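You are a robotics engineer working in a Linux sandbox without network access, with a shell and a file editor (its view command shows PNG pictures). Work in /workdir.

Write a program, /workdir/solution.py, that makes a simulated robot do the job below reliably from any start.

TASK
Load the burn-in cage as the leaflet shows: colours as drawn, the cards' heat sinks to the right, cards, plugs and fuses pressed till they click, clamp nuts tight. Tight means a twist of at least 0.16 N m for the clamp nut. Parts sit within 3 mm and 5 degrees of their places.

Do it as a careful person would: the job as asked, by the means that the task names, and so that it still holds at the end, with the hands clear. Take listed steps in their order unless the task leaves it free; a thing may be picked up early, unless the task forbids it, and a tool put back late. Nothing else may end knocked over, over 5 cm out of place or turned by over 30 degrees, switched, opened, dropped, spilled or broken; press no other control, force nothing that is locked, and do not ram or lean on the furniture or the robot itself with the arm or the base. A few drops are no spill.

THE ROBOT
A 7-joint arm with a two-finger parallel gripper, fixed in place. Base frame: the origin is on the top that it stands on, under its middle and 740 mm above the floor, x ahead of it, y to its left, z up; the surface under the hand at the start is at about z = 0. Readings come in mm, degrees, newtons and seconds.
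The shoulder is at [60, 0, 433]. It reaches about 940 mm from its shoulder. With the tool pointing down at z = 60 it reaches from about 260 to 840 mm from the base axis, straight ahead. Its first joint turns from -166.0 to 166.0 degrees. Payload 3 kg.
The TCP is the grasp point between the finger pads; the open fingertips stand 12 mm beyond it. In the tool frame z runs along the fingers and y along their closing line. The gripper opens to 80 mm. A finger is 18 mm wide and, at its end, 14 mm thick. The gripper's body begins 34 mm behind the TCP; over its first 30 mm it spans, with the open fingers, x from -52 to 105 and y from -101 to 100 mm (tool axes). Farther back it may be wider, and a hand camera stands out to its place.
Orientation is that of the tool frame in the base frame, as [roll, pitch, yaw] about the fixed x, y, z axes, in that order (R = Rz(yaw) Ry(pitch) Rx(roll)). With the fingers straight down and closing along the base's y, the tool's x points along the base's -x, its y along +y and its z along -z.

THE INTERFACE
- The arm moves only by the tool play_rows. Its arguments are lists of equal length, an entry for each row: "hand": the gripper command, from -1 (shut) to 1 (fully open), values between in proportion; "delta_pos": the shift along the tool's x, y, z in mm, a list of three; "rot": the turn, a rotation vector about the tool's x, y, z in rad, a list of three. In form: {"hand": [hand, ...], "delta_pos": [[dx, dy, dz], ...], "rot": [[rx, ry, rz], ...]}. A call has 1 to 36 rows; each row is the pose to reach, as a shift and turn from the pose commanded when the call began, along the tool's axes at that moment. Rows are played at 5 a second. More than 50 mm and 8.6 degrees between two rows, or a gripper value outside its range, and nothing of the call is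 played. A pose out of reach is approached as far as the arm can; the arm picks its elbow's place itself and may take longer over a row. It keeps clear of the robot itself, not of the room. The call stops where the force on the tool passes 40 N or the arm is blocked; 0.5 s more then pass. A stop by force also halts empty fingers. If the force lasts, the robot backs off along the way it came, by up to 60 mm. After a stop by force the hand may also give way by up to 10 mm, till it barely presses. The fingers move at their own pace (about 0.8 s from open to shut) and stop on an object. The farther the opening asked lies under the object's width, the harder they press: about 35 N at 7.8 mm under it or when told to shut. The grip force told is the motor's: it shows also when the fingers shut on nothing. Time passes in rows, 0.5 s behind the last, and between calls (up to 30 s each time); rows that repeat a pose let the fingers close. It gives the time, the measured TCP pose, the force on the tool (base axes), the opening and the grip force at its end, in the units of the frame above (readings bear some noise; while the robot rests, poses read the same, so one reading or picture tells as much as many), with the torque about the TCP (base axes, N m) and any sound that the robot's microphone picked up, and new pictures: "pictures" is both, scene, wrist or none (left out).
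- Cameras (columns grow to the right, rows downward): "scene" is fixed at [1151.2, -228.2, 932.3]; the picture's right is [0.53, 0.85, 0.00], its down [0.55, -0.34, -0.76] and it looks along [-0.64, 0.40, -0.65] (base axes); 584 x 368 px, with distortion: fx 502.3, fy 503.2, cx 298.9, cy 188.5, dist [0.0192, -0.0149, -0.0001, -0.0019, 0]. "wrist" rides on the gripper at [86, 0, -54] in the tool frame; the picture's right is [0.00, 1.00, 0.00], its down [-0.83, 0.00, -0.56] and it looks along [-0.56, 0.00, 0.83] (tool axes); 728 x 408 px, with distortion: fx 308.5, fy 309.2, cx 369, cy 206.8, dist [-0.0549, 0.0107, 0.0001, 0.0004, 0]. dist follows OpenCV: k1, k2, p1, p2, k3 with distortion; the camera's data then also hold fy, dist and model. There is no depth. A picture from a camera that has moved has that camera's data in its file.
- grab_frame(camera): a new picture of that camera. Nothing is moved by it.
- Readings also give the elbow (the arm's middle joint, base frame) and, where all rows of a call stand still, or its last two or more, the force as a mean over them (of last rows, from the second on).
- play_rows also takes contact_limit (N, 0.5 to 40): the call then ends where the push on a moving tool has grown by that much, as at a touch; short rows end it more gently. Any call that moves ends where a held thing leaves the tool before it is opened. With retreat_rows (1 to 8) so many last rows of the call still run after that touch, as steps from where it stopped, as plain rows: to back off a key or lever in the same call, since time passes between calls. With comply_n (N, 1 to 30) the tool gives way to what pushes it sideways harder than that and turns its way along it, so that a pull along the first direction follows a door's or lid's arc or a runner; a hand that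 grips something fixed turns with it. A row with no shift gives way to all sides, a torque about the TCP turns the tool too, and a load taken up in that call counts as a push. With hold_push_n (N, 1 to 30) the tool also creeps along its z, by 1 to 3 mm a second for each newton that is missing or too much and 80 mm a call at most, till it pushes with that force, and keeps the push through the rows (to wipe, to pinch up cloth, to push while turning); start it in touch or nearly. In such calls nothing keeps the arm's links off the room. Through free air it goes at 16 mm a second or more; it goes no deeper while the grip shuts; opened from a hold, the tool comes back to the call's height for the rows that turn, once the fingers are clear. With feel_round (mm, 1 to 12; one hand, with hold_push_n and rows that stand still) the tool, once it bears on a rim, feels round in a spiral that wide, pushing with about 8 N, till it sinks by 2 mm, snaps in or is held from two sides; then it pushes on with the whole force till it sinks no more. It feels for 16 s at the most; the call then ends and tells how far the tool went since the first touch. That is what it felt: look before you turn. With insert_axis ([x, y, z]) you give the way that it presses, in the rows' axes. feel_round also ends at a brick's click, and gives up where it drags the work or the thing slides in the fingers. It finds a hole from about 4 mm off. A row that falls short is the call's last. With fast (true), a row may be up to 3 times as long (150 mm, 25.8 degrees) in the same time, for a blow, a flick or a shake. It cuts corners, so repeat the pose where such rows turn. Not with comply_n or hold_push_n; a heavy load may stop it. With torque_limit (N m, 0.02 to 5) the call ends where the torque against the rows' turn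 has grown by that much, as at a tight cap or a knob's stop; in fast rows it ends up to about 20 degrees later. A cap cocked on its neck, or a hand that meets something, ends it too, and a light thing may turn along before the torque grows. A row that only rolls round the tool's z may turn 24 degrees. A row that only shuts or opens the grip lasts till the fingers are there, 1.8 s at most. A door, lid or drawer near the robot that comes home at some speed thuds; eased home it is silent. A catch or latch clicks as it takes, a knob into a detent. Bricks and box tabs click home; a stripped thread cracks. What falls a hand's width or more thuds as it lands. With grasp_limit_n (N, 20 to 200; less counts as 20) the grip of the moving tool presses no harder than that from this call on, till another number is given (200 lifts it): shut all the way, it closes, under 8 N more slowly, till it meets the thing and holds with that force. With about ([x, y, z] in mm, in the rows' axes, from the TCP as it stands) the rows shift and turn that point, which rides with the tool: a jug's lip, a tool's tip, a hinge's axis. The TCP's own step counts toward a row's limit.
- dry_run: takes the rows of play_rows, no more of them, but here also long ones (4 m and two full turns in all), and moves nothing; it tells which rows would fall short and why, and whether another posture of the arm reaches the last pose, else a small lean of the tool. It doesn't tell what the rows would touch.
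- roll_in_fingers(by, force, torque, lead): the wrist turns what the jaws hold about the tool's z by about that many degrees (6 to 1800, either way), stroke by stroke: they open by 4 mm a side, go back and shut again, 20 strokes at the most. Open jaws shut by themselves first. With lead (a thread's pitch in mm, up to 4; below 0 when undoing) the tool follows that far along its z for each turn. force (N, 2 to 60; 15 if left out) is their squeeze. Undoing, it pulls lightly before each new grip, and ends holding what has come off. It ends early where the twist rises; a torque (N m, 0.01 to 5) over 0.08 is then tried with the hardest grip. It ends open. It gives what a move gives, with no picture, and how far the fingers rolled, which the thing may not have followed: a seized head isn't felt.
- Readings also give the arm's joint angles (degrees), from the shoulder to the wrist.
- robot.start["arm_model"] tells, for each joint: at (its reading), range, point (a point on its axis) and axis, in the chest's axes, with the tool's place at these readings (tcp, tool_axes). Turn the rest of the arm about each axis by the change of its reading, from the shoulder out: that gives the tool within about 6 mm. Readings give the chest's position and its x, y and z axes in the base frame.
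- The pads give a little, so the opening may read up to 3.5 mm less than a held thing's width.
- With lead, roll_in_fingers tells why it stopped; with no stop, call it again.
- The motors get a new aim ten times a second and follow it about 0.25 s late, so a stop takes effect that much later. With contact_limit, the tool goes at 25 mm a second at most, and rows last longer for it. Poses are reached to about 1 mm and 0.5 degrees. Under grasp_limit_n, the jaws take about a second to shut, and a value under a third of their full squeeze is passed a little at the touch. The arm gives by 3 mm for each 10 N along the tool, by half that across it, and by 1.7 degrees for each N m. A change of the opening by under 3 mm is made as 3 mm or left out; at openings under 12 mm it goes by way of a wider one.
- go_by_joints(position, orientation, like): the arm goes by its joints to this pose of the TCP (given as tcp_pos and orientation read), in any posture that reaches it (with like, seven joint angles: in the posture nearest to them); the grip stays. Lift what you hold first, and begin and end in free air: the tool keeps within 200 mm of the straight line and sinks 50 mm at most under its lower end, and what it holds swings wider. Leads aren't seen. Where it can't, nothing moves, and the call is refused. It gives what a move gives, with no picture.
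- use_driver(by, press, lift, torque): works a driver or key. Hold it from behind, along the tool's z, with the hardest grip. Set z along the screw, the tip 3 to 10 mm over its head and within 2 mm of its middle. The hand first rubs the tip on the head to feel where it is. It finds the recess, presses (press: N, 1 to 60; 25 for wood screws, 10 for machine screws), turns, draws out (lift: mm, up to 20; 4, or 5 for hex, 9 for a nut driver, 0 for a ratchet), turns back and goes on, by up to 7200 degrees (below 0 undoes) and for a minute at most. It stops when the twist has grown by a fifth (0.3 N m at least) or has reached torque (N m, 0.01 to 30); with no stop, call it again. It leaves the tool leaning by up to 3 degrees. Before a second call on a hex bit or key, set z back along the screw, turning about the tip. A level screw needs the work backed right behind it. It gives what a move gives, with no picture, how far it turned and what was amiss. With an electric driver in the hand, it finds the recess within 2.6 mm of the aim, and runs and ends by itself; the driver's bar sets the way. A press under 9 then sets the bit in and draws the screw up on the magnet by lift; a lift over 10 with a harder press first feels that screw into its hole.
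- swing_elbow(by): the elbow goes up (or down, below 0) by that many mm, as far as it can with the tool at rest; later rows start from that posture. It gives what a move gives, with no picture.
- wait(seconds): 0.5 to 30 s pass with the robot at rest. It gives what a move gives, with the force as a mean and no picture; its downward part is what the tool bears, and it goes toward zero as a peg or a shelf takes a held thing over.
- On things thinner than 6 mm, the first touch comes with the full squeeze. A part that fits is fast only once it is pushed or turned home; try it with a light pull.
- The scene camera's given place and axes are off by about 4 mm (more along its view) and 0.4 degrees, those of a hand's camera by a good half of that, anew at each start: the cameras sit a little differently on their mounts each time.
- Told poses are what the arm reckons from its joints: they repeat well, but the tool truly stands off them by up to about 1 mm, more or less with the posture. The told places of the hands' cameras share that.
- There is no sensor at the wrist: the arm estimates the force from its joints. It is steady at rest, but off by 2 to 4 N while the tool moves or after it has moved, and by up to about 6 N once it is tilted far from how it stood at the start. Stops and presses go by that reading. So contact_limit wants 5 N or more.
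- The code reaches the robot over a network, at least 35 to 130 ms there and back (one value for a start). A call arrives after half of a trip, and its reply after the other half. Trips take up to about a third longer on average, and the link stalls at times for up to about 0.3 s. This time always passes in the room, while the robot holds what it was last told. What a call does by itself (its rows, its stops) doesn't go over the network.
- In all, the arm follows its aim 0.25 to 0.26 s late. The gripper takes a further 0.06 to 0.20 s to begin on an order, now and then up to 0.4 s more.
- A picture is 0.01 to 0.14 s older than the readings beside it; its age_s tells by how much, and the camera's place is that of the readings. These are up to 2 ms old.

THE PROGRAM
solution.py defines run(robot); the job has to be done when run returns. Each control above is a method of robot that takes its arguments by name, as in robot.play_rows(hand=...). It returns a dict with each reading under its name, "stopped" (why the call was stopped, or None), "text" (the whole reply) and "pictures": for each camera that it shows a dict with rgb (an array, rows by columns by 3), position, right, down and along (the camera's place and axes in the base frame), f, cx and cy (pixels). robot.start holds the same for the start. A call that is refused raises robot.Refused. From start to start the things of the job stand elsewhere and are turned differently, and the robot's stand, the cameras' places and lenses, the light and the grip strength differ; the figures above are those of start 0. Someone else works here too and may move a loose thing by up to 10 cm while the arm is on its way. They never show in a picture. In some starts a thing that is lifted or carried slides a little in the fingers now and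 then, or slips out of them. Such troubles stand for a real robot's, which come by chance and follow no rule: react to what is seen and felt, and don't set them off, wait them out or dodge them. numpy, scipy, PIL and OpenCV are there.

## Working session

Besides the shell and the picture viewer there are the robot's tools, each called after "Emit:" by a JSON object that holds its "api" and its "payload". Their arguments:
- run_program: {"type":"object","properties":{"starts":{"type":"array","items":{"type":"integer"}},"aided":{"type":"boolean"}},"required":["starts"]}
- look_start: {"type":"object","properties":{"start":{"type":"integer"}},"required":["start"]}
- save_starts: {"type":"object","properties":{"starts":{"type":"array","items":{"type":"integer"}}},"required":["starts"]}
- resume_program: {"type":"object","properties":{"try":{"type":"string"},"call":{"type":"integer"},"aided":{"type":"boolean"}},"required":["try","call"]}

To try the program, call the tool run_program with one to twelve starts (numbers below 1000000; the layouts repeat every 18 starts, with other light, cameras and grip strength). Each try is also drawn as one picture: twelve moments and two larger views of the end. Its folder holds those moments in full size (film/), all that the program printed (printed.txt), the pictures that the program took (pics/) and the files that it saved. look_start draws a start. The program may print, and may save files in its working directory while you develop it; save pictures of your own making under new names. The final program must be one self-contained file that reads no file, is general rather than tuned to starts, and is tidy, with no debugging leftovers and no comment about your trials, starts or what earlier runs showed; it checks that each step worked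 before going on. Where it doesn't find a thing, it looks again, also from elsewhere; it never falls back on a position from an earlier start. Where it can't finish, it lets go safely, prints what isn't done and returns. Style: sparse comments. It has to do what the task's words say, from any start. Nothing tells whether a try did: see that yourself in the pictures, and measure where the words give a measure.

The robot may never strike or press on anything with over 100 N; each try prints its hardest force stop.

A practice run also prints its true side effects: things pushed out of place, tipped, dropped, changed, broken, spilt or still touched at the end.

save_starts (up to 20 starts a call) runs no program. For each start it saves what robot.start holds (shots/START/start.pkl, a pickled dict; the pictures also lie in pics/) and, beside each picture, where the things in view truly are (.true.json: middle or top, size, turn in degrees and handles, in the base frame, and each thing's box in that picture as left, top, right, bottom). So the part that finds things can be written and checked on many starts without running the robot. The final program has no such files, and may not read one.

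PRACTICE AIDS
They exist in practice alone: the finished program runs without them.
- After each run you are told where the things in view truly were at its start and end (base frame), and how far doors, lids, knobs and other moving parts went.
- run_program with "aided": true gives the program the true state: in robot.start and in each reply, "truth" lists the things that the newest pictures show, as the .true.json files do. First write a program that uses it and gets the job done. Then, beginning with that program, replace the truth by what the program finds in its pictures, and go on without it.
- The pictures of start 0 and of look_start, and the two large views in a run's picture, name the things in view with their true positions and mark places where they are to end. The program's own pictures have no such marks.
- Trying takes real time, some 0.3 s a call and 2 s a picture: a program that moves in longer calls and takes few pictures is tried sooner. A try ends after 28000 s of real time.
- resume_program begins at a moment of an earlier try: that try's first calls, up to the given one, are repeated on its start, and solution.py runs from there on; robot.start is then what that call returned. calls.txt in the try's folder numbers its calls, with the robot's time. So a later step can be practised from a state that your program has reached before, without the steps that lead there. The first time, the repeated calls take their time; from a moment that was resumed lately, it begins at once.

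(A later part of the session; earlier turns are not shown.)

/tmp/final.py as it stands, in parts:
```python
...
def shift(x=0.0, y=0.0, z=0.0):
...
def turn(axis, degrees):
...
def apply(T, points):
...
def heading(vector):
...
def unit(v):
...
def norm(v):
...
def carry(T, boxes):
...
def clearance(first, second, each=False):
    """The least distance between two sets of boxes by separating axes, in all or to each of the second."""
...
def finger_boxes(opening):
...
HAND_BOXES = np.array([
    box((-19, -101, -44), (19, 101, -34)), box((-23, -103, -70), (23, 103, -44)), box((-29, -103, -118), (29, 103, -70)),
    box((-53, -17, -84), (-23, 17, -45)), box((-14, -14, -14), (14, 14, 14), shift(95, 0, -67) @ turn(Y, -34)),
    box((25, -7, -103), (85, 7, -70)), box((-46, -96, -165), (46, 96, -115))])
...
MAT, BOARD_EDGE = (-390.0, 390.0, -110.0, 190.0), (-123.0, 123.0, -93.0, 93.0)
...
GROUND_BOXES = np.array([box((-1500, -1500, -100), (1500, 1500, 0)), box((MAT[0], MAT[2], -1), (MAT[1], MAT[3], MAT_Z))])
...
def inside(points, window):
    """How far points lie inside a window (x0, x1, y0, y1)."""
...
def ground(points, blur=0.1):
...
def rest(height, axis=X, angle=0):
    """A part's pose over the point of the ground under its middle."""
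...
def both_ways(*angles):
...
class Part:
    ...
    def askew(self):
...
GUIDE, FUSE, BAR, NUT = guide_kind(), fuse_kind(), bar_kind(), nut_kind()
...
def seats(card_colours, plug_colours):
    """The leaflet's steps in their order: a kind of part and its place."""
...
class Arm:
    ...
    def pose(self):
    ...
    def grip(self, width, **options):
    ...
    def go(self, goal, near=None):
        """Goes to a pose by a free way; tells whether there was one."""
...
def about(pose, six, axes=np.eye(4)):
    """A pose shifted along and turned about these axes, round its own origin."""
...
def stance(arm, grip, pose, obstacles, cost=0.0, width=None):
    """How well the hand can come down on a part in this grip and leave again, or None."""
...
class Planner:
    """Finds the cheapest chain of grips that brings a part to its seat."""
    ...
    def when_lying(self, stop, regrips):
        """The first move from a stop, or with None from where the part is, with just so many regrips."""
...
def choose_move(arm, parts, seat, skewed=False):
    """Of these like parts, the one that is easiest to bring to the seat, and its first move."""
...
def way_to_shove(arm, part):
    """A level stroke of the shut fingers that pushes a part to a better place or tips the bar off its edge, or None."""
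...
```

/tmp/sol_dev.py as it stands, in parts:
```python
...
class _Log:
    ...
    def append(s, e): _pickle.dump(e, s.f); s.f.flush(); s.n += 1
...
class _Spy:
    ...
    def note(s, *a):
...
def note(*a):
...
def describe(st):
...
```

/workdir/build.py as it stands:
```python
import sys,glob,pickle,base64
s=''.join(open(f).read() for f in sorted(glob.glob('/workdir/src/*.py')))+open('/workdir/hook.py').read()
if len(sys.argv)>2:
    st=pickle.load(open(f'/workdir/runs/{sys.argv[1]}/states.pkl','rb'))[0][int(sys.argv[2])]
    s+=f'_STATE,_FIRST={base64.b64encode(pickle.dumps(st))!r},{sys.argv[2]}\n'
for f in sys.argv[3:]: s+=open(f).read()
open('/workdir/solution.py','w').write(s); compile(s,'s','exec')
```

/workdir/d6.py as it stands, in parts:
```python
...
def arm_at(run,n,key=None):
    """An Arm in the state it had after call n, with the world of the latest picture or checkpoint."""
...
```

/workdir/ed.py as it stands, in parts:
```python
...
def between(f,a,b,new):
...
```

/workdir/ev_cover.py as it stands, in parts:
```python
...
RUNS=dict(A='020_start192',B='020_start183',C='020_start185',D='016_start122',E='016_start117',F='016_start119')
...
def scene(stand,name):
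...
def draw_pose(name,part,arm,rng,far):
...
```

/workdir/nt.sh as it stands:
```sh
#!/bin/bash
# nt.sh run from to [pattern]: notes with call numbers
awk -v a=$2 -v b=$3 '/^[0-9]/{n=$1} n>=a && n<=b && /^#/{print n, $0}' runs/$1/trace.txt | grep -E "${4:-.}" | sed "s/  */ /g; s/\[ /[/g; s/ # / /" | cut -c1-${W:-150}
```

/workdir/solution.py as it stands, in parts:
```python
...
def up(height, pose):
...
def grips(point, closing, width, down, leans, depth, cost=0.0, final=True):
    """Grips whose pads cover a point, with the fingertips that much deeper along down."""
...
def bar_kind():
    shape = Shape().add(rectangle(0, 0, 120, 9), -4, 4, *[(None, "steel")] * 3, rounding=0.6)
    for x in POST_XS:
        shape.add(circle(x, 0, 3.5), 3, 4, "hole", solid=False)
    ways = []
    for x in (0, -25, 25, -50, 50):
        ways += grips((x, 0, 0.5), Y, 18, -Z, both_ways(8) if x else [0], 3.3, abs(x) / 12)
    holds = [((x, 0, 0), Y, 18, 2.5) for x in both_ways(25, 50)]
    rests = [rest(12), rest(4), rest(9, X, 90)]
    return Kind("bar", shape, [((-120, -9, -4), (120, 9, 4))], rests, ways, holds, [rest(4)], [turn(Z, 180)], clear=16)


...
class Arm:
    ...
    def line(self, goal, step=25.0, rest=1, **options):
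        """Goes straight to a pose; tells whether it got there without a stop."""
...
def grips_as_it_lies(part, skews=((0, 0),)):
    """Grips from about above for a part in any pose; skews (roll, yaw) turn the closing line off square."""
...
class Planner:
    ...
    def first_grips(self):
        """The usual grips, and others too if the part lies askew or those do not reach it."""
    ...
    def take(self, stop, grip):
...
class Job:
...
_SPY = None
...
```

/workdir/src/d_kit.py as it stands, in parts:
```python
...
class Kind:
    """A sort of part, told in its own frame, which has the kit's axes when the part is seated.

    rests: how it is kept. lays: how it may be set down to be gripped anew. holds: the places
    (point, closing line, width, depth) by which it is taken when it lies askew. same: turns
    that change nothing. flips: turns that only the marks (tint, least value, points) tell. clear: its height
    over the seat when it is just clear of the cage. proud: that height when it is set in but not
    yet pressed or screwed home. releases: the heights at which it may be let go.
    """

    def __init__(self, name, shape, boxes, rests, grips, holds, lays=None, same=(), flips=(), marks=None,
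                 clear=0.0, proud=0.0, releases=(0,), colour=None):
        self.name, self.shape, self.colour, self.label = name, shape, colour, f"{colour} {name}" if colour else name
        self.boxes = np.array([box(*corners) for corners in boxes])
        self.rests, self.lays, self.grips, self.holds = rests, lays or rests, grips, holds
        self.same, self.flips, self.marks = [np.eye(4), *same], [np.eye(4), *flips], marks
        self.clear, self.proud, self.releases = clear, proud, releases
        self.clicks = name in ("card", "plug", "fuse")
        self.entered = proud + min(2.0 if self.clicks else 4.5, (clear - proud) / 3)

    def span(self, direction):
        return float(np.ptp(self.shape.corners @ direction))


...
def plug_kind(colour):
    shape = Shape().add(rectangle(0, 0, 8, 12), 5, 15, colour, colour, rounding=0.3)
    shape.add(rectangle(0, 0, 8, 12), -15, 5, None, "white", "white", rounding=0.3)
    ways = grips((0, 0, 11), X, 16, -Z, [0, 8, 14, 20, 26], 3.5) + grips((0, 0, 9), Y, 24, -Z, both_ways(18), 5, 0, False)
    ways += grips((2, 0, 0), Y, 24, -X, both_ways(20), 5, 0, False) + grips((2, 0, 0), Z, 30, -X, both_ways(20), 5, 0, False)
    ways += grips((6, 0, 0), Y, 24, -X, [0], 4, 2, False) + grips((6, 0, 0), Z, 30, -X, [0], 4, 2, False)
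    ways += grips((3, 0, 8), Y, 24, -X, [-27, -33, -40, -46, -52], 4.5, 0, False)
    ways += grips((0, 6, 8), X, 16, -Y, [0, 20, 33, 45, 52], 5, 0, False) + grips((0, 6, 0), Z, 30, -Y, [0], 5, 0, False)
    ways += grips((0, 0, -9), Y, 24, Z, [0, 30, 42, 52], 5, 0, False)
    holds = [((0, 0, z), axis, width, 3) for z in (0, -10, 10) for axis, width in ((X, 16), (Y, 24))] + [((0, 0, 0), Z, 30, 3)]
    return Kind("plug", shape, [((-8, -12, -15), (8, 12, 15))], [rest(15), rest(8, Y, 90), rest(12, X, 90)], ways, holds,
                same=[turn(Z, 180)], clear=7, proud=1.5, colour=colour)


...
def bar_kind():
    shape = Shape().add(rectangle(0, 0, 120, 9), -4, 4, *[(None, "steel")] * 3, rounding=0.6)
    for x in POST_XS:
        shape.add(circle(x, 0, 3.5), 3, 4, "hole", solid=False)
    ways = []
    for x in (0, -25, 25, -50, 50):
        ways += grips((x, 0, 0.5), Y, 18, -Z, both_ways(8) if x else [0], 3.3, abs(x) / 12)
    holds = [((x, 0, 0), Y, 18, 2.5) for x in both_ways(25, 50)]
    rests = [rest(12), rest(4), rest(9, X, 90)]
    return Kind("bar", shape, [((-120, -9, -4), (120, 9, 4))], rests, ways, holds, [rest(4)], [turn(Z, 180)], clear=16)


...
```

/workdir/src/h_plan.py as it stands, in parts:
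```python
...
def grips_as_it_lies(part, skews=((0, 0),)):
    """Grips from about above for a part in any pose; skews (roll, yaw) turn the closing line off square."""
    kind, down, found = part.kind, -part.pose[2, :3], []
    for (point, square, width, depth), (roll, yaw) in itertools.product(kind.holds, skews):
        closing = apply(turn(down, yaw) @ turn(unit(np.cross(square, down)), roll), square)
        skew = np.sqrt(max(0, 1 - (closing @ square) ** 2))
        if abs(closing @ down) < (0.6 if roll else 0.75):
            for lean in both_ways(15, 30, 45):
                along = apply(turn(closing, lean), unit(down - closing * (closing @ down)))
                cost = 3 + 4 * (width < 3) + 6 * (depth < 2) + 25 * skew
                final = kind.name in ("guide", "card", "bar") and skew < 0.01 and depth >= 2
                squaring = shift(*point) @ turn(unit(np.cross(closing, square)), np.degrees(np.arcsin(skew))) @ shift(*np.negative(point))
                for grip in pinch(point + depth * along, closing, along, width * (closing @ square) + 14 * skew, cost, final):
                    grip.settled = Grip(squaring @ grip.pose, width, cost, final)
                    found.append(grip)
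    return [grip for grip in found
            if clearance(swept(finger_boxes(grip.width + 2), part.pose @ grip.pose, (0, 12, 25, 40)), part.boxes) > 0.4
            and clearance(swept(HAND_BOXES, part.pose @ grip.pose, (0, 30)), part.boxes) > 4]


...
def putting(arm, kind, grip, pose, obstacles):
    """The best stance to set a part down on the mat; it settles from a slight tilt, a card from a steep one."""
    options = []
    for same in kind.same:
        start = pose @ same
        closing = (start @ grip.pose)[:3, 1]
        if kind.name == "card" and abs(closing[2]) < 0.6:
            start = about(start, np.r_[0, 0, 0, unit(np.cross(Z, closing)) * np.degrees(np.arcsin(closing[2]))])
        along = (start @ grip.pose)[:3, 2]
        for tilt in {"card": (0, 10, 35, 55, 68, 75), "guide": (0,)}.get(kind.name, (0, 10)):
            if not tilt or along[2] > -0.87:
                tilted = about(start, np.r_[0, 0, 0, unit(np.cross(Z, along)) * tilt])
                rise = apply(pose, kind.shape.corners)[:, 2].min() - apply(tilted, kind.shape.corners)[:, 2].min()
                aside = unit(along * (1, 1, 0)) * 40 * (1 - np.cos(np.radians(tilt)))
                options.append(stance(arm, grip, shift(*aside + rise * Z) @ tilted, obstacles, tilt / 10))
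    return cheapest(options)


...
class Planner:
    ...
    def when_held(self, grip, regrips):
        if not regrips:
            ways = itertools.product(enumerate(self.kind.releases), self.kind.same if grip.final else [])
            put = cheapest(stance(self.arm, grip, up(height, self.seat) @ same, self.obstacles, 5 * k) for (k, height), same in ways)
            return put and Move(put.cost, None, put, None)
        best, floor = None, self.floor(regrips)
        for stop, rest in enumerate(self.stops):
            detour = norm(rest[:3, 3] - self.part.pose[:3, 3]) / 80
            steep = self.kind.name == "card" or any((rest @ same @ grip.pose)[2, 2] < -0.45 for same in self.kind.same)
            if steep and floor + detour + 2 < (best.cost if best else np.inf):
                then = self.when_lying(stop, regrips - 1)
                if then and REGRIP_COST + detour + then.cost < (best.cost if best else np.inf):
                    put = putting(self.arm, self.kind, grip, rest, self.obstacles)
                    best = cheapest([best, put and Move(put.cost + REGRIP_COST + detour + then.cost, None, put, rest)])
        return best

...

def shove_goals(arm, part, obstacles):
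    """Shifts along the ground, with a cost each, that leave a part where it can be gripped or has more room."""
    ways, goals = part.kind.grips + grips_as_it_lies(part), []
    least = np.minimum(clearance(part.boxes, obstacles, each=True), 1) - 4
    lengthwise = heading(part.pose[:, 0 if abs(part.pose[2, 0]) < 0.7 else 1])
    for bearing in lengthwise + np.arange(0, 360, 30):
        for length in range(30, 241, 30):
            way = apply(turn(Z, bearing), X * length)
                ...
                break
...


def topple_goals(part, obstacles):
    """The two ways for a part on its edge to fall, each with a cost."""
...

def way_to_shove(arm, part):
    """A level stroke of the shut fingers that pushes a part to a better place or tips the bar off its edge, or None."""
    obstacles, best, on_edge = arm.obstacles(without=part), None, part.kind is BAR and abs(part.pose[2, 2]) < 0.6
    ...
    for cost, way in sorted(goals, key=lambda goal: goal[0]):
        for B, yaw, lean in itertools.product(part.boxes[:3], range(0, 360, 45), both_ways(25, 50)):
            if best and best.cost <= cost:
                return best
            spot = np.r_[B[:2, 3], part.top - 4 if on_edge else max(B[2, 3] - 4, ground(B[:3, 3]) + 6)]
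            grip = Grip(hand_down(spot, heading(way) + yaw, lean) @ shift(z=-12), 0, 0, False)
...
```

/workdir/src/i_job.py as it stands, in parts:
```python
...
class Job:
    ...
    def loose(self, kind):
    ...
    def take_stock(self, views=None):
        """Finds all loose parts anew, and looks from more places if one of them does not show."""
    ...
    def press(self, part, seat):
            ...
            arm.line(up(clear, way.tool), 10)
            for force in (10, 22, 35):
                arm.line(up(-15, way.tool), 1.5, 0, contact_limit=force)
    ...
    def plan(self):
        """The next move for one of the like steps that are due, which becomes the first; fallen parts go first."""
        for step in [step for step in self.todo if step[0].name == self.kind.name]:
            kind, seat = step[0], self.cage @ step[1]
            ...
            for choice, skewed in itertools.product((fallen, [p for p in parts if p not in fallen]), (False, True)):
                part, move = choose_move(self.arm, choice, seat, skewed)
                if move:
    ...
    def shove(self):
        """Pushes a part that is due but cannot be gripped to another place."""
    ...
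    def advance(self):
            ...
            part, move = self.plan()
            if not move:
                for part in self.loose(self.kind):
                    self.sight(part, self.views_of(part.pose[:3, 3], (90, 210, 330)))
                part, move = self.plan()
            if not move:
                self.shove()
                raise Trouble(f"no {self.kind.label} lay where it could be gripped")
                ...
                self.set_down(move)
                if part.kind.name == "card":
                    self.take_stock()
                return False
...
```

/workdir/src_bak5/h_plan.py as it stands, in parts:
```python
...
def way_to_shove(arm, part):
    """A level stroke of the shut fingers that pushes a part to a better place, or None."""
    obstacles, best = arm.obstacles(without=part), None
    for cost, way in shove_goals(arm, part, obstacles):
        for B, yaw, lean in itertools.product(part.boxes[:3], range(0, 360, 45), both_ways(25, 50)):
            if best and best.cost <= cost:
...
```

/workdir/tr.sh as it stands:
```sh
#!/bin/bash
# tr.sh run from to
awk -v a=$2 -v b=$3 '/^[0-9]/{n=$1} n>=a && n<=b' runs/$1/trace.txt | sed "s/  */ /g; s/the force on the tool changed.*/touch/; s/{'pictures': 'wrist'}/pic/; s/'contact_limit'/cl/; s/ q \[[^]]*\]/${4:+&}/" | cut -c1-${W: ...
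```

```bash
cd /workdir && cat > /tmp/e.py <<'EOF'
import sys; sys.path.insert(0,'/workdir'); from ed import *
sub('d','''    holds = [((0, 0, z), axis, width, 3) for z in (0, -10, 10) for axis, width in ((X, 16), (Y, 24))] + [((0, 0, 0), Z, 30, 3)]
''','''    spots = list(itertools.product(both_ways(5), both_ways(8), both_ways(10)))
    holds = [(spot, axis, width, 3) for axis, width in ((X, 16), (Y, 24), (Z, 30)) for spot in spots if not spot @ axis]
''')
sub('d','''by which it is taken when it lies askew. same: turns
    that change nothing. flips: turns that only the marks (tint, least value, points) tell. clear: its height
    over the seat when it is just clear of the cage. proud: that height when it is set in but not
    yet pressed or screwed home. releases: the heights at which it may be let go.
''','''by which it is taken when it lies askew or hemmed in, the best
    first. same: turns that change nothing. flips: turns that only the marks (tint, least value, points)
    tell. clear: its height over the seat when it is just clear of the cage. proud: that height when it
    is set in but not yet pressed or screwed home. releases: the heights at which it may be let go.
''')
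sub('h','''cost = 3 + 4 * (width < 3) + 6 * (depth < 2) + 25 * skew''','''cost = 3 + 4 * (width < 3) + 6 * (depth < 2) + 25 * skew + min(norm(np.subtract(point, kind.holds[0][0])) / 6, 2)''')
sub('h','''def shove_goals(''','''def way_to_make_room(arm, parts, seats):
    """A loose neighbour that hems in one of these parts, and a move that lays it down farther off."""
    for part, other in itertools.product(parts, arm.parts):
        movable = not other.seated and other.kind.name not in ("guide", "card", part.kind.name)
        if movable and clearance(part.boxes, other.boxes) < 25:
            planner = Planner(arm, other, seats[other.kind])
            planner.stops = [stop for stop in planner.stops if clearance(part.boxes, carry(stop, other.kind.boxes)) > 60]
            for move in filter(None, (planner.when_lying(None, regrips) for regrips in (1, 2, 3))):
                return other, move
    return None, None


def shove_goals(''')
between('i','''        for step in [step for step in self.todo if step[0].name == self.kind.name]:''','''                part, move = choose_move(self.arm, choice, seat, skewed)''','''        for hemmed_in, step in itertools.product((False, True), [step for step in self.todo if step[0].name == self.kind.name]):
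            kind, seat = step[0], self.cage @ step[1]
            parts = self.loose(kind)
            fallen = [p for p in parts if inside(p.pose[:3, 3], BOARD_EDGE) > -15 or kind.name == "card" and not p.upright]
            others = [p for p in parts if p not in fallen]
            for choice, skewed in [(others, True)] if hemmed_in else [(fallen, False), (fallen, True), (others, False)]:
''')
sub('i','''            if not move:
                self.shove()
''','''            if not move:
                part, move = way_to_make_room(arm, self.loose(self.kind), {kind: self.cage @ seat for kind, seat in self.todo})
                note("make room", move and (part.kind.label, describe(move.take), describe(move.put)))
            if not move:
                self.shove()
''')
sub('i','''                if part.kind.name == "card":
                    self.take_stock()''','''                if part.kind.name == "card" or part.kind.name != self.kind.name:
                    self.take_stock()''')
sub('i','(10, 22, 35)','(10, 22, 32)')
EOF
python3 /tmp/e.py && python3 build.py && cat > d34.py <<'EOF'
from d6 import *
from ev_cover import *
def desc(s): T=s.tool; return f"{T[:3,3].round()} yaw{heading(-T[:,0]):.0f} lean{np.degrees(np.arcsin(T[2,0])):.0f} w{s.grip.width:.0f}+{s.opening-s.grip.width:.0f} c{s.cost:.1f}"
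def test(c):
    out=[]
    if c[0] in RUNS:
        arm,p,seat=scene(c[0],'plug'); p.pose=draw_pose('plug',p,arm,np.random.default_rng(c[1]),0)
    else:
        arm=arm_at(*c); p=[p for p in arm.parts if p.kind.name=='plug' and not p.seated][0]; seat=shift(48,-40,50.4)
    arm.failures=[]
    for sk in (False,True):
        t=time.process_time(); q,m=choose_move(arm,[p],seat,sk); out+=[sk,round(time.process_time()-t),m and (round(m.cost),desc(m.take))]
        if m: break
    t=time.process_time(); o,m=way_to_make_room(arm,[p],{FUSE:shift(45,-75,41),BAR:shift(0,37,119),NUT:shift(108,37,130)})
    out+=['room',round(time.process_time()-t),m and (o.kind.name,desc(m.take),desc(m.put))]
    if m:
        o.pose,old=m.rest,o.pose
        for sk in (False,True):
            q,m=choose_move(arm,[p],seat,sk); out+=[m and (round(m.cost),desc(m.take))]
            if m: break
        else:
            m=way_to_shove(arm,p); out+=['shove',m and (desc(m.take),desc(m.put))]
        o.pose=old
    return c,p.pose[:2,3].round(),*out
if __name__=='__main__':
  with mp.Pool(2) as P:
    for r in P.imap(test,[('026_start247',434),('026_start247',480),('026_start247',527),('026_start251',332),('A',7),('A',13),('C',7),('C',13),('F',19),('E',7)]): print(*r)
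EOF
time POCKET=1 python3 d34.py
```

```text
('026_start247', 434) [169.  27.] False 9 (54, '[171.  27.  30.] yaw165 lean-15 w30+3 c7.3') room 1 ('bar', '[260.  70.  29.] yaw0 lean-0 w18+10 c0.0', '[ 270. -170.   13.] yaw-180 lean0 w18+10 c0.0') (53, '[163.  29.  25.] yaw165 lean-15 w30+10 c6.3')
('026_start247', 480) [147.  31.] False 17 (56, '[158.  26.  29.] yaw153 lean-30 w30+5 c8.0') room 1 ('bar', '[260.  70.  29.] yaw0 lean0 w18+10 c0.0', '[ 270. -170.   13.] yaw180 lean0 w18+10 c0.0') (54, '[158.  26.  29.] yaw153 lean-30 w30+10 c5.9')
('026_start247', 527) [140.  57.] False 1 None True 4 None room 1 ('bar', '[259.  74.  29.] yaw-3 lean-0 w18+10 c0.0', '[255.  70.  21.] yaw60 lean0 w18+10 c0.0') (56, '[144.  56.  29.] yaw-6 lean30 w30+10 c8.0')
('026_start251', 332) [171.  32.] False 9 (54, '[178.  28.  30.] yaw146 lean0 w30+5 c7.6') room 2 ('bar', '[260.  70.  29.] yaw-0 lean0 w18+10 c0.0', '[ 180. -170.   13.] yaw-180 lean0 w18+10 c0.0') (51, '[179.  43.  24.] yaw56 lean48 w24+10 c4.8')
('A', 7) [156.  41.] False 1 None True 33 (65, '[163.  40.  37.] yaw-175 lean-15 w32+10 c12.2') room 2 ('bar', '[260.  70.  29.] yaw-180 lean-0 w18+10 c0.0', '[ 270. -170.   13.] yaw-0 lean0 w18+10 c0.0') (51, '[161.  41.  28.] yaw-178 lean-30 w30+10 c4.4')
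('A', 13) [140.  46.] False 1 None True 19 (74, '[152.  35.  34.] yaw-37 lean45 w19+5 c17.7') room 1 ('bar', '[260.  70.  29.] yaw-180 lean-0 w18+10 c0.0', '[255.  70.  21.] yaw60 lean0 w18+10 c0.0') None (74, '[152.  35.  34.] yaw-37 lean45 w19+5 c17.1')
('C', 7) [156.  41.] False 1 None True 26 (66, '[163.  40.  37.] yaw-175 lean-15 w32+10 c12.8') room 1 ('bar', '[260.  70.  29.] yaw-180 lean-0 w18+10 c0.0', '[255.  55.  21.] yaw-90 lean0 w18+10 c0.0') (53, '[163.  41.  29.] yaw-178 lean-15 w30+10 c5.7')
('C', 13) [140.  46.] False 1 None True 17 (75, '[152.  35.  34.] yaw-37 lean45 w19+5 c17.6') room 1 ('bar', '[260.  70.  29.] yaw-180 lean-0 w18+10 c0.0', '[255.  55.  21.] yaw-90 lean0 w18+10 c0.0') None (79, '[150.  51.  34.] yaw41 lean44 w33+5 c19.1')
('F', 19) [164.  45.] False 1 None True 4 None room 1 ('bar', '[260.  71.  29.] yaw-180 lean0 w18+10 c0.0', '[255.  40.  21.] yaw90 lean0 w18+10 c0.0') (30, '[179.  51.  24.] yaw22 lean40 w24+10 c3.3')
('E', 7) [156.  41.] False 1 None True 32 (66, '[163.  40.  37.] yaw-175 lean-15 w32+10 c13.4') room 1 ('bar', '[260.  71.  29.] yaw-180 lean0 w18+10 c0.1', '[ 270. -170.   13.] yaw-180 lean0 w18+10 c0.0') (54, '[163.  41.  29.] yaw-178 lean-15 w30+10 c5.9')
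real	3m49.806s
user	6m39.865s
sys	0m0.690s
```

```bash
cd /workdir && cat x_dropb.py; cat > x_room.py <<'EOF'
_prep = Job.prepare
def _prepare(self):
    _prep(self)
    self.todo = [s for s in self.todo if s[0].name in ('plug', 'bar')]
    self._first = True
Job.prepare = _prepare
_plan = Job.plan
def _plan2(self):
    if self._first:
        self._first = False
        bar = self.loose(BAR)[0]
        near = min((p for p in self.arm.parts if p.kind.name == 'plug'), key=lambda p: clearance(p.boxes, bar.boxes))
        planner = Planner(self.arm, bar, shift(0, 37, 119))
        planner.stops = [s for s in planner.stops if clearance(near.boxes, carry(s, BAR.boxes)) > 60]
        move = planner.when_lying(None, 1)
        print('room', move and describe(move.put))
        if move: return bar, move
    return _plan(self)
Job.plan = _plan2
_rng = np.random.default_rng(1)
def _first(self):
    if self.kind.name == 'plug' and not self.skewed and not getattr(self.part, 'odd', 0) and not self.part.upright:
        old = self.kind.holds
        self.kind.holds = [h for h in old if np.count_nonzero(h[0]) == 2]
        found = [g for g in grips_as_it_lies(self.part) if (self.part.pose @ g.pose)[2, 3] > self.part.pose[2, 3] + 9]
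        self.kind.holds = old
        for g in found: g.cost += _rng.uniform(0, 8)
        return found
    return _old_first.func(self)
_old_first = Planner.first_grips
Planner.first_grips = functools.cached_property(_first); Planner.first_grips.__set_name__(Planner, 'first_grips')
_pick = Job.pick
def _pick2(self, part, take):
    done = _pick(self, part, take)
    if done: part.odd = 1
    return done
Job.pick = _pick2
EOF
python3 build.py && cat x_room.py >> solution.py && python3 -c "compile(open('/workdir/solution.py').read(),'s','exec')"
```

```text
import os as _os
_ID = int(_os.getcwd().rsplit('start', 1)[1]); _rng = np.random.default_rng(_ID); _dropped = []
_pick = Job.pick
def _pick2(self, part, take):
    ok = _pick(self, part, take); arm = self.arm
    if ok and part.kind is BAR and len(_dropped) < 3:
        _dropped.append(1); self.mishaps = 0
        goal = about(arm.aim, np.r_[_rng.normal(0, 3), 0, _rng.uniform(0, 60), _rng.normal(0, 12), _rng.normal(0, 4, 2)])
        goal[:2, 3] += np.clip((262, 72) - arm.aim[:2, 3], -60, 60)
        arm.line(goal)
        held, arm.held = arm.held, None; arm.grip(arm.held_width + 5); note('dropped'); arm.held = held; arm.grip(0)
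    return ok
Job.pick = _pick2
_prepare = Job.prepare
def _prep(self):
    _prepare(self); self.later = self.todo[:16] + self.todo[17:]; self.todo = self.todo[16:17]
Job.prepare = _prep
def _missing(self):
    wanted = collections.Counter(kind for kind, _ in self.todo + getattr(self, 'later', []))
    return [kind for kind in wanted for _ in range(wanted[kind] - len(self.loose(kind)))]
Job.missing = _missing
```

Emit:
{"api": "run_program", "payload": {"starts": [247,256,257], "aided": true}}

```text
start 247: the program ran to its end; ended at 1219 s after 622 calls; force stops 5, the hardest at 40 N; side effects: none; picture: runs/027_start247/film.png
truly, at the start (base frame, mm): card guide middle [97.0, 383.0, 33.0], turned 0.0 degrees; card guide middle [97.0, 439.0, 33.0], turned 180.0 degrees; hold-down bar middle [615.0, 357.0, 20.0], turned 0.0 degrees; red driver card middle [110.0, 305.0, 50.0], turned 0.0 degrees; red load plug middle [561.0, 178.0, 16.0], turned -97.0 degrees; blue driver card middle [2.0, 305.0, 50.0], turned 0.0 degrees; blue load plug middle [630.0, 277.0, 23.0], turned 0.0 degrees; yellow driver card middle [146.0, 305.0, 50.0], turned 0.0 degrees; yellow load plug middle [519.0, 177.0, 16.0], turned -109.0 degrees; yellow driver card middle [38.0, 305.0, 50.0], turned 0.0 degrees; yellow load plug middle [580.0, 277.0, 23.0], turned 0.0 degrees; red driver card middle [182.0, 305.0, 50.0], turned 0.0 degrees; red load plug middle [524.0, 314.0, 16.0], turned 75.0 degrees; blue driver card middle [74.0, 305.0, 50.0], turned 0.0 degrees; blue load plug middle [624.0, 240.0, 16.0], turned 134.0 degrees; cartridge fuse middle [729.0, 194.0, 13.0], turned -165.0 degrees
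truly, at the end (base frame, mm): card guide middle [613.0, 419.0, 33.0], turned -180.0 degrees; hold-down bar middle [578.0, 158.0, 9.0], turned 179.0 degrees; blue driver card middle [2.0, 305.0, 50.0], turned 0.0 degrees; blue load plug middle [307.0, 247.0, 50.0], turned 0.0 degrees; yellow load plug middle [371.0, 247.0, 50.0], turned 0.0 degrees; yellow driver card middle [38.0, 305.0, 50.0], turned 0.0 degrees; yellow load plug middle [339.0, 247.0, 50.0], turned 180.0 degrees; red load plug middle [403.0, 247.0, 50.0], turned 0.0 degrees; blue driver card middle [74.0, 305.0, 50.0], turned 0.0 degrees; blue load plug middle [435.0, 247.0, 50.0], turned 180.0 degrees; cartridge fuse middle [729.0, 194.0, 13.0], turned -165.0 degrees; cartridge fuse middle [725.0, 262.0, 13.0], turned 52.0 degrees; clamp nut middle [472.0, 439.0, 15.0], turned 118.0 degrees; clamp nut middle [639.0, 486.0, 8.0], turned -29.0 degrees; cage base middle [355.0, 287.0, 69.0], turned 0.0 degrees; burn-in kit board middle [355.0, 327.0, 22.0], turned 0.0 degrees
room [270, -170, 13] yaw-0 lean-0/0 w18+10 c0.0
! 292 the bar slipped out of the fingers
! 334 no bar lay where it could be gripped
! 374 no bar lay where it could be gripped
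! 419 a move was stopped
! 499 no bar lay where it could be gripped
! 540 no bar lay where it could be gripped
! 580 no bar lay where it could be gripped
! 620 no bar lay where it could be gripped
Stopped because no bar lay where it could be gripped. Not done: bar.
calls 622 cpu 401 MB 453

start 256: the program ran to its end; ended at 671 s after 340 calls; force stops 0; side effects: none; picture: runs/027_start256/film.png
truly, at the start (base frame, mm): card guide middle [-3.0, 383.0, 33.0], turned 0.0 degrees; card guide middle [-3.0, 439.0, 33.0], turned -180.0 degrees; hold-down bar middle [515.0, 357.0, 20.0], turned 0.0 degrees; red driver card middle [10.0, 305.0, 50.0], turned 0.0 degrees; red load plug middle [488.0, 234.0, 16.0], turned 60.0 degrees; blue driver card middle [-98.0, 305.0, 50.0], turned 0.0 degrees; blue load plug middle [553.0, 312.0, 16.0], turned 49.0 degrees; yellow driver card middle [46.0, 305.0, 50.0], turned 0.0 degrees; yellow load plug middle [451.0, 158.0, 8.0], turned -119.0 degrees; yellow driver card middle [-62.0, 305.0, 50.0], turned 0.0 degrees; yellow load plug middle [480.0, 277.0, 23.0], turned 0.0 degrees; red driver card middle [82.0, 305.0, 50.0], turned 0.0 degrees; red load plug middle [430.0, 277.0, 23.0], turned 0.0 degrees; blue driver card middle [-26.0, 305.0, 50.0], turned 0.0 degrees; blue load plug middle [533.0, 198.0, 16.0], turned -179.0 degrees; cartridge fuse middle [570.0, 242.0, 13.0], turned -46.0 degrees
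truly, at the end (base frame, mm): card guide middle [-3.0, 383.0, 33.0], turned 0.0 degrees; card guide middle [-3.0, 439.0, 33.0], turned -180.0 degrees; hold-down bar middle [254.0, 323.0, 119.0], turned 0.0 degrees; red load plug middle [303.0, 246.0, 50.0], turned 0.0 degrees; blue driver card middle [-98.0, 305.0, 50.0], turned 0.0 degrees; blue load plug middle [335.0, 246.0, 50.0], turned 180.0 degrees; yellow load plug middle [271.0, 246.0, 50.0], turned -1.0 degrees; yellow driver card middle [-62.0, 305.0, 50.0], turned 0.0 degrees; yellow load plug middle [239.0, 247.0, 50.0], turned 179.0 degrees; red driver card middle [82.0, 305.0, 50.0], turned 0.0 degrees; red load plug middle [175.0, 247.0, 50.0], turned 180.0 degrees; blue load plug middle [207.0, 247.0, 50.0], turned 180.0 degrees; cartridge fuse middle [570.0, 242.0, 13.0], turned -46.0 degrees; cartridge fuse middle [683.0, 286.0, 5.0], turned -65.0 degrees; clamp nut middle [408.0, 432.0, 15.0], turned 9.0 degrees; clamp nut middle [521.0, 451.0, 15.0], turned -119.0 degrees
room [360, -170, 13] yaw-0 lean-0/0 w18+10 c0.0
! 208 the red plug is not where it was
The cage is loaded.
calls 340 cpu 153 MB 422

start 257: the program ran to its end; ended at 646 s after 323 calls; force stops 0; side effects: none; picture: runs/027_start257/film.png
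truly, at the start (base frame, mm): card guide middle [753.0, 267.0, 33.0], turned -180.0 degrees; card guide middle [753.0, 211.0, 33.0], turned 0.0 degrees; hold-down bar middle [235.0, 293.0, 20.0], turned -180.0 degrees; red driver card middle [740.0, 345.0, 50.0], turned -180.0 degrees; red load plug middle [280.0, 412.0, 16.0], turned 58.0 degrees; blue driver card middle [848.0, 345.0, 50.0], turned -180.0 degrees; blue load plug middle [220.0, 373.0, 23.0], turned -180.0 degrees; yellow driver card middle [704.0, 345.0, 50.0], turned -180.0 degrees; yellow load plug middle [333.0, 406.0, 16.0], turned 137.0 degrees; yellow driver card middle [812.0, 345.0, 50.0], turned -180.0 degrees; yellow load plug middle [258.0, 339.0, 16.0], turned 139.0 degrees; red driver card middle [668.0, 345.0, 50.0], turned -180.0 degrees; red load plug middle [307.0, 331.0, 16.0], turned 172.0 degrees; blue driver card middle [776.0, 345.0, 50.0], turned -180.0 degrees; blue load plug middle [235.0, 459.0, 16.0], turned 43.0 degrees; cartridge fuse middle [141.0, 542.0, 5.0], turned -172.0 degrees
truly, at the end (base frame, mm): card guide middle [753.0, 267.0, 33.0], turned -180.0 degrees; card guide middle [753.0, 211.0, 33.0], turned 0.0 degrees; hold-down bar middle [494.0, 326.0, 119.0], turned 0.0 degrees; red driver card middle [740.0, 345.0, 50.0], turned -180.0 degrees; red load plug middle [575.0, 403.0, 50.0], turned -180.0 degrees; blue driver card middle [848.0, 345.0, 50.0], turned -180.0 degrees; blue load plug middle [543.0, 403.0, 50.0], turned 180.0 degrees; yellow driver card middle [704.0, 345.0, 50.0], turned -180.0 degrees; yellow load plug middle [479.0, 403.0, 50.0], turned 180.0 degrees; yellow driver card middle [812.0, 345.0, 50.0], turned -180.0 degrees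; yellow load plug middle [511.0, 403.0, 50.0], turned 0.0 degrees; red driver card middle [668.0, 345.0, 50.0], turned -180.0 degrees; red load plug middle [447.0, 403.0, 50.0], turned 0.0 degrees; blue driver card middle [776.0, 345.0, 50.0], turned -180.0 degrees; blue load plug middle [415.0, 403.0, 50.0], turned 180.0 degrees; cartridge fuse middle [141.0, 542.0, 5.0], turned -172.0 degrees
room [180, -170, 13] yaw-0 lean-0/0 w18+10 c0.0
The cage is loaded.
calls 323 cpu 151 MB 409
```

```bash
cd /workdir; W=190 ./nt.sh 027_start247 275 625 "move|sight|shove|TROUBLE|stock|set down|hold|room" | cut -c1-150 | head -50; W=130 ./tr.sh 027_start247 284 293 | cut -c1-130;  W=130 ./tr.sh 027_start247 329 334 | cut -c1-130; W=130 ./tr.sh 027_start247 414 425 | cut -c1-150
```

```text
278 hold blue plug [-0.03 -0. ] 0.0 1.0
279 hold blue plug [-0.03 -0.03] -0.0 1.0
285 move bar 0 [271, -169, 13] yaw0 lean0/-0 w18+10 c0.0 [0, 37, 128] yaw-0 lean-0/0 w18+10 c0.0
287 sight bar [270.64 -169.6 3.98] [0.58 0.02] 0.86
288 sight bar [270.89 -169.87 3.97] [0.37 0.01] 0.86
292 TROUBLE the bar slipped out of the fingers
322 stock 7 bb[223,-127,9]0.68
329 sight bar [223.27 -126.94 9.05] [0.45 0.07] 0.99
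329 make room None
329 shove [224, -147, 26] yaw-88 lean0/0 w0+0 c0.0 [223, -125, 26] yaw-88 lean0/0 w0+0 c0.0
334 TROUBLE no bar lay where it could be gripped
363 stock 7 bb[222,-116,9]0.69
370 sight bar [222.47 -116.8 9.05] [0.37 0.04] 0.98
370 make room None
370 shove [222, -92, 26] yaw180 lean0/0 w0+0 c0.0 [222, -114, 26] yaw180 lean0/0 w0+0 c0.0
374 TROUBLE no bar lay where it could be gripped
404 stock 7 bb[-261,150,51]0.55
404 move bar 2 [-261, 153, 60] yaw179 lean1/-22 w18+10 c2.2 [0, 37, 128] yaw-180 lean-0/0 w18+10 c0.0
408 sight bar [-260.7 146.43 51.77] [3.2 0.72] 0.46
408 move bar 2 [-261, 150, 60] yaw180 lean1/-21 w18+10 c2.1 [0, 37, 128] yaw-180 lean-0/0 w18+10 c0.0
410 sight bar [-260.77 146.64 51.72] [0.23 0.31] 0.47
411 sight bar [-260.57 146.65 51.81] [0.22 0.23] 0.48
418 hold bar [-0.06 9.96] 2.2 0.5
419 TROUBLE a move was stopped
424 hold bar [0.11 1.8 ] 4.1 0.42
426 set down [4.03 1.22 31.07]
427 set down [3.43 1.22 31.37]
432 hold bar [-0.03 -0.54] 1.0 0.47
434 set down [2.14 4.38 31.72]
435 set down [2.14 4.28 31.72]
442 hold bar [0.2 -1.78] 0.6 0.5
444 set down [0.67 0.48 33.47]
445 set down [1.17 0.58 33.37]
449 hold bar [-0.29 -0.1 ] 1.0 0.5
451 set down [6.15 1.2 30.1 ]
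452 set down [5.95 1.2 30.1 ]
457 hold bar [0.59 2.94] -1.5 0.48
459 set down [0.34 2.37 30.75]
488 stock 7 bb[-239,98,54]0.60
495 sight bar [-237.1 98.36 54.09] [2.02 0.14] 0.49
495 make room None
495 shove [-237, 68, 62] yaw-45 lean0/0 w0+0 c0.0 [-237, 164, 62] yaw-45 lean0/0 w0+0 c0.0
499 TROUBLE no bar lay where it could be gripped
528 stock 7 bb[-239,98,54]0.62
535 sight bar [-238.1 98.29 53.97] [0.93 0.04] 0.47
535 make room None
535 shove [-238, 73, 62] yaw-90 lean0/0 w0+0 c0.0 [-238, 169, 62] yaw-90 lean0/0 w0+0 c0.0
540 TROUBLE no bar lay where it could be gripped
569 stock 7 bb[222,-131,9]0.53
576 sight bar [222.25 -131.06 9.04] [0.41 0.01] 0.99
284 play t560 [ 79.3 -40.9 97.4] F [2. 0. 1.] o 19.1 
285 play t561 [ 79.4 -40.8 142.4] F [0. 0. 0.] o 19.1 pic 
 T blue load plug [ 80.6 -40.2 50. ] 180 0
# sits blue plug [-0.64 -0.34 -0.04] [ 0.68 -0.38 -0.09] 0.93
# CHECKPOINT 285 step 18
# move bar 0 [271, -169, 13] yaw0 lean0/-0 w18+10 c0.0 [0, 37, 128] yaw-0 lean-0/0 w18+10 c0.0
286 go_b t565 [ 270.8 -169.1 82.7] F [-1. 0. 0.] o 19.1 
287 play t566 [ 270.8 -169. 82.7] F [-1. 0. 0.] o 50.1 pic 
 T hold-down bar [ 271.5 -170.5 4. ] 180 0
# sight bar [ 270.64 -169.6 3.98] [0.58 0.02] 0.86
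288 play t568 [ 271.1 -169.9 39. ] F [ 1. -1. 0.] o 28.3 pic 
 T hold-down bar [ 271.5 -170.5 4. ] 180 0
# sight bar [ 270.89 -169.87 3.97] [0.37 0.01] 0.86
289 play t570 [ 271.1 -170. 13.4] F [ 1. -1. -0.] o 28.3 {cl: 7} 
290 play t571 [ 271.1 -170. 13.5] F [ 1. -1. 1.] o 17.2 
291 play t573 [ 270.1 -170.2 69. ] F [ 0. -1. 1.] o 17.2 
292 go_b t574 [213.5 -76.9 155.1] F [-0. -1. 1.] o 0.0 stopped: the held thing left the tool; the commanded pose is now the measur
# TROUBLE the bar slipped out of the fingers
293 play t575 [214.2 -79.6 153.9] F [ 1. -1. -1.] o 25.1 
329 play t653 [ 227. -154.2 147.6] F [1. 1. 2.] o 79.8 pic 
 T hold-down bar [ 223.5 -127.4 9. ] -178 90
# sight bar [ 223.27 -126.94 9.05] [0.45 0.07] 0.99
# make room None
# shove [224, -147, 26] yaw-88 lean0/0 w0+0 c0.0 [223, -125, 26] yaw-88 lean0/0 w0+0 c0.0
330 play t655 [ 227. -154.2 147.5] F [1. 1. 2.] o 0.0 
331 go_b t657 [ 221. -168. 109.8] F [-1. -0. -1.] o 0.0 
332 go_b t660 [ 224.3 -146.6 85.5] F [-0. -0. 0.] o 0.0 
333 play t663 [ 224. -147. 25.7] F [-0. 0. 2.] o 0.0 {cl: 6} 
334 play t665 [ 223.6 -126.6 26.5] F [ 1. -4. 2.] o 0.0 {cl: 9} 
# TROUBLE no bar lay where it could be gripped
414 play t809 [-260.6 160.8 88.2] F [ 2. -0. -1.] o 11.5 {cl: 18} 
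415 play t811 [-260.5 159.9 143.7] F [ 2. 1. -2.] o 11.5 
416 go_b t813 [-119.5 122.5 171.6] F [ 0. 1. -1.] o 11.5 
417 go_b t815 [ -0.9 37.9 200. ] F [-1. -0. -1.] o 11.5 
418 play t816 [ -0.4 36.4 201.1] F [-0. -0. -1.] o 11.5 pic 
 T card guide [ 2.7 36.9 170. ] 180 1
# hold bar [-0.06 9.96] 2.2 0.5
# board [-0.15 -0.9 0.06] -0.19 0.96
419 play t818 [ 3.2 38.4 178.6] F [ 4. -0. -1.] o 11.7 pic stops so far: 1, the hardest at 40 N; stopped in row 5: the force on th
 T card guide [ 5.7 37.9 147. ] 180 4
# TROUBLE a move was stopped
420 play t820 [ 3.4 38.3 198.5] F [ 1. 1. -1.] o 11.7 stops so far: 1, the hardest at 40 N
421 go_b t823 [136.4 -40.5 191.8] F [-1. 0. -2.] o 11.7 stops so far: 1, the hardest at 40 N
422 go_b t827 [ 240.9 -170.7 181.8] F [ 1. 0. -1.] o 11.5 stops so far: 1, the hardest at 40 N
423 go_b t828 [ 241.6 -171.2 71.8] F [ 3. -1. -2.] o 11.5 stops so far: 1, the hardest at 40 N
424 play t829 [ 241.4 -171.1 71.8] F [ 3. -1. -2.] o 11.5 pic stops so far: 1, the hardest at 40 N
 T card guide [ 239.5 -171.4 36. ] 0 4
# hold bar [0.11 1.8 ] 4.1 0.42
425 play t831 [ 245.3 -169.6 55.7] F [-1. 1. 3.] o 11.5 stops so far: 2, the hardest at 40 N; stopped in row 3: the force on the t
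```

```bash
cd /workdir && cp -r src src_bak7 && cat > /tmp/e.py <<'EOF'
import sys; sys.path.insert(0,'/workdir'); from ed import *
sub('d','''    holds = [((x, 0, 0), Y, 18, 2.5) for x in both_ways(25, 50)]
''','''    holds = [((x, 0, 0), Y, 18, 2.5) for x in both_ways(25, 50)] + [((x, y, 0), Z, 8, 2.5) for x in both_ways(25) for y in (6, -6)]
''')
sub('h','''it settles from a slight tilt, a card from a steep one."""''','''it settles from a slight tilt, a card or the bar from a steep one."""''')
between('h','''        along = (start @ grip.pose)[:3, 2]
''','''                options.append(stance(arm, grip, shift(*aside''','''        along = (start @ grip.pose)[:3, 2]
        if kind is BAR:
            along = unit(along - start[:3, 0] * (along @ start[:3, 0]))
        for tilt in {"card": (0, 10, 35, 55, 68, 75), "guide": (0,), "bar": (0, 10, 61.5)}.get(kind.name, (0, 10)):
            if not tilt or along[2] > -0.87:
                tilted = about(start, np.r_[0, 0, 0, unit(np.cross(Z, along)) * tilt])
                rise = apply(pose, kind.shape.corners)[:, 2].min() - apply(tilted, kind.shape.corners)[:, 2].min()
                aside = unit(along * (1, 1, 0)) * (16 if kind is BAR else 40) * (1 - np.cos(np.radians(tilt)))
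''')
sub('h','steep = self.kind.name == "card" or any','steep = self.kind.name in ("card", "bar") or any')
between('h','def topple_goals','def way_to_shove','')
between('h','''    """A level stroke of the shut fingers''','''        for B, yaw, lean in''','''    """A level stroke of the shut fingers that pushes a part to a better place, or None."""
    obstacles, best = arm.obstacles(without=part), None
    for cost, way in sorted(shove_goals(arm, part, obstacles), key=lambda goal: goal[0]):
''')
sub('h','part.top - 4 if on_edge else max(B[2, 3] - 4, ground(B[:3, 3]) + 6)','max(B[2, 3] - 4, ground(B[:3, 3]) + 6)')
sub('i','''if part.kind.name == "card" or part.kind.name != self.kind.name:''','''if part.kind.name in ("card", "bar"):''')
EOF
python3 /tmp/e.py && python3 build.py && cat > d35.py <<'EOF'
from d6 import *
import time
def desc(s): T=s.tool; return f"{T[:3,3].round()} yaw{heading(-T[:,0]):.0f} lean{np.degrees(np.arcsin(T[2,0])):.0f}/{np.degrees(np.arcsin(T[2,1])):.0f} w{s.grip.width:.0f}+{s.opening-s.grip.width:.0f} c{s.cost:.1f}"
for run,n,pose in (('027_start247',329,None),('027_start247',370,None),('024_start253',505,shift(270.5,30.5,17)@turn(Z,176.7)@turn(X,90)),('024_start253',505,shift(242.1,61.9,31.9)@turn(Z,176.2)@turn(Y,-4.6)@turn(X,90)),('026_start250',470,shift(265,20,17)@turn(X,90))):
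    arm=arm_at(run,n); arm.failures=[]; arm.held=None; p=[p for p in arm.parts if p.kind is BAR][0]; p.seated=False
    if pose is not None: p.pose=pose
    t=time.process_time(); q,m=choose_move(arm,[p],shift(0,37,119)); print(p.pose[:3,3],round(time.process_time()-t),m and (round(m.cost),desc(m.take),desc(m.put),m.put.pose[:3,3],m.put.pose[2,:3],m.rest[:3,3]))
    if m: print('  ',clearance(carry(m.put.tool,HAND_BOXES),GROUND_BOXES),clearance(carry(m.put.tool,finger_boxes(m.put.opening)),GROUND_BOXES))
EOF
timeout 200 python3 d35.py
```

```text
[ 223.12 -126.52    9.02] 2 (36, '[ 223. -127.   25.] yaw-178 lean0/-0 w8+10 c4.0', '[ 240. -169.   23.] yaw-0 lean-0/29 w8+10 c17.6', array([ 240.  , -161.63,    9.82]), array([-0.  ,  0.88,  0.48]), array([ 240., -170.,    4.]))
   5.126007857561952 1.9190524985265567
[ 222.5  -116.45    8.93] 1 (36, '[ 222. -116.   24.] yaw-180 lean-0/-0 w8+10 c4.0', '[ 240. -169.   23.] yaw-0 lean-0/29 w8+10 c17.6', array([ 240.  , -161.63,    9.82]), array([-0.  ,  0.88,  0.48]), array([ 240., -170.,    4.]))
   5.125260811973412 1.9187773046591738
[270.5  30.5  17. ] 2 (36, '[270.  30.  32.] yaw-3 lean0/0 w8+10 c4.0', '[254.  40.  31.] yaw90 lean0/29 w8+10 c17.1', array([246.63,  40.  ,  17.82]), array([0.  , 0.88, 0.48]), array([255.,  40.,  12.]))
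   5.126401345369353 1.9191974633161974
[242.1  61.9  31.9] 2 None
[265.  20.  17.] 1 (37, '[265.  20.  32.] yaw-180 lean0/0 w8+10 c4.0', '[254.  40.  31.] yaw90 lean0/29 w8+10 c18.5', array([246.63,  40.  ,  17.82]), array([0.  , 0.88, 0.48]), array([255.,  40.,  12.]))
   5.126401345369353 1.9191974633161974
```

```bash
cd /workdir && cat > /tmp/e.py <<'EOF'
import sys; sys.path.insert(0,'/workdir'); from ed import *
sub('d',''' + [((x, y, 0), Z, 8, 2.5) for x in both_ways(25) for y in (6, -6)]''','')
sub('d','''both_ways(8) if x else [0], 3.3, abs(x) / 12)
''','''both_ways(8) if x else [0], 3.3, abs(x) / 12)
        ways += grips((x, 6, 0), Z, 8, -Y, [0], 2.5, abs(x) / 6, False)
''')
EOF
python3 /tmp/e.py && python3 build.py && timeout 200 python3 d35.py; cat > x_edge.py <<'EOF'
import os as _os
_ID = int(_os.getcwd().rsplit('start', 1)[1]); _rng = np.random.default_rng(_ID); _dropped = []; _edge = []
MOST_MISHAPS = 2
_pick = Job.pick
def _pick2(self, part, take):
    ok = _pick(self, part, take); arm = self.arm
    if ok and take.grip.width < 10: _edge.append(1); print('edge grip', _SPY.n)
    if ok and part.kind is BAR and len(_dropped) < 3 and not _edge:
        _dropped.append(1); self.mishaps = 0
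        goal = shift(250, -160 if _ID % 2 else 128, 105) @ turn(X, 38 + 3 * len(_dropped)) @ shift(*-arm.aim[:3, 3]) @ arm.aim
        arm.line(up(110 - arm.aim[2, 3], arm.aim)); arm.line(goal)
        held, arm.held = arm.held, None; arm.grip(60); note('dropped'); arm.held = held; arm.grip(0)
    return ok
Job.pick = _pick2
_prepare = Job.prepare
def _prep(self):
    _prepare(self); self.later = self.todo[:16] + self.todo[17:]; self.todo = self.todo[16:17]
    self.arm.parts = [p for p in self.arm.parts]
    for p in self.arm.parts: p.seated = p.kind is not BAR
Job.prepare = _prep
EOF
cat x_edge.py >> solution.py; python3 -c "compile(open('/workdir/solution.py').read(),'s','exec')"
```

```text
[ 223.12 -126.52    9.02] 1 (28, '[ 223. -127.   25.] yaw-178 lean0/-0 w8+10 c0.0', '[ 240. -169.   23.] yaw-0 lean0/29 w8+10 c13.6', array([ 240.  , -161.63,    9.82]), array([0.  , 0.88, 0.48]), array([ 240., -170.,    4.]))
   5.126401345421499 1.9191974633177011
[ 222.5  -116.45    8.93] 1 (28, '[ 222. -116.   24.] yaw-180 lean0/-0 w8+10 c0.0', '[ 240. -169.   23.] yaw-0 lean0/29 w8+10 c13.6', array([ 240.  , -161.63,    9.82]), array([0.  , 0.88, 0.48]), array([ 240., -170.,    4.]))
   5.126401345421499 1.9191974633177011
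[270.5  30.5  17. ] 1 (28, '[270.  30.  32.] yaw-3 lean0/0 w8+10 c0.0', '[254.  40.  31.] yaw90 lean0/29 w8+10 c13.1', array([246.63,  40.  ,  17.82]), array([0.  , 0.88, 0.48]), array([255.,  40.,  12.]))
   5.126401345421513 1.919197463317678
[242.1  61.9  31.9] 1 (28, '[243.  62.  47.] yaw-4 lean5/0 w8+10 c0.0', '[254.  40.  31.] yaw90 lean0/29 w8+10 c13.1', array([246.63,  40.  ,  17.82]), array([0.  , 0.88, 0.48]), array([255.,  40.,  12.]))
   5.126401345421513 1.919197463317678
[265.  20.  17.] 1 (29, '[265.  20.  32.] yaw-180 lean0/0 w8+10 c0.0', '[254.  40.  31.] yaw90 lean0/29 w8+10 c14.5', array([246.63,  40.  ,  17.82]), array([0.  , 0.88, 0.48]), array([255.,  40.,  12.]))
   5.126401345421513 1.919197463317678
```

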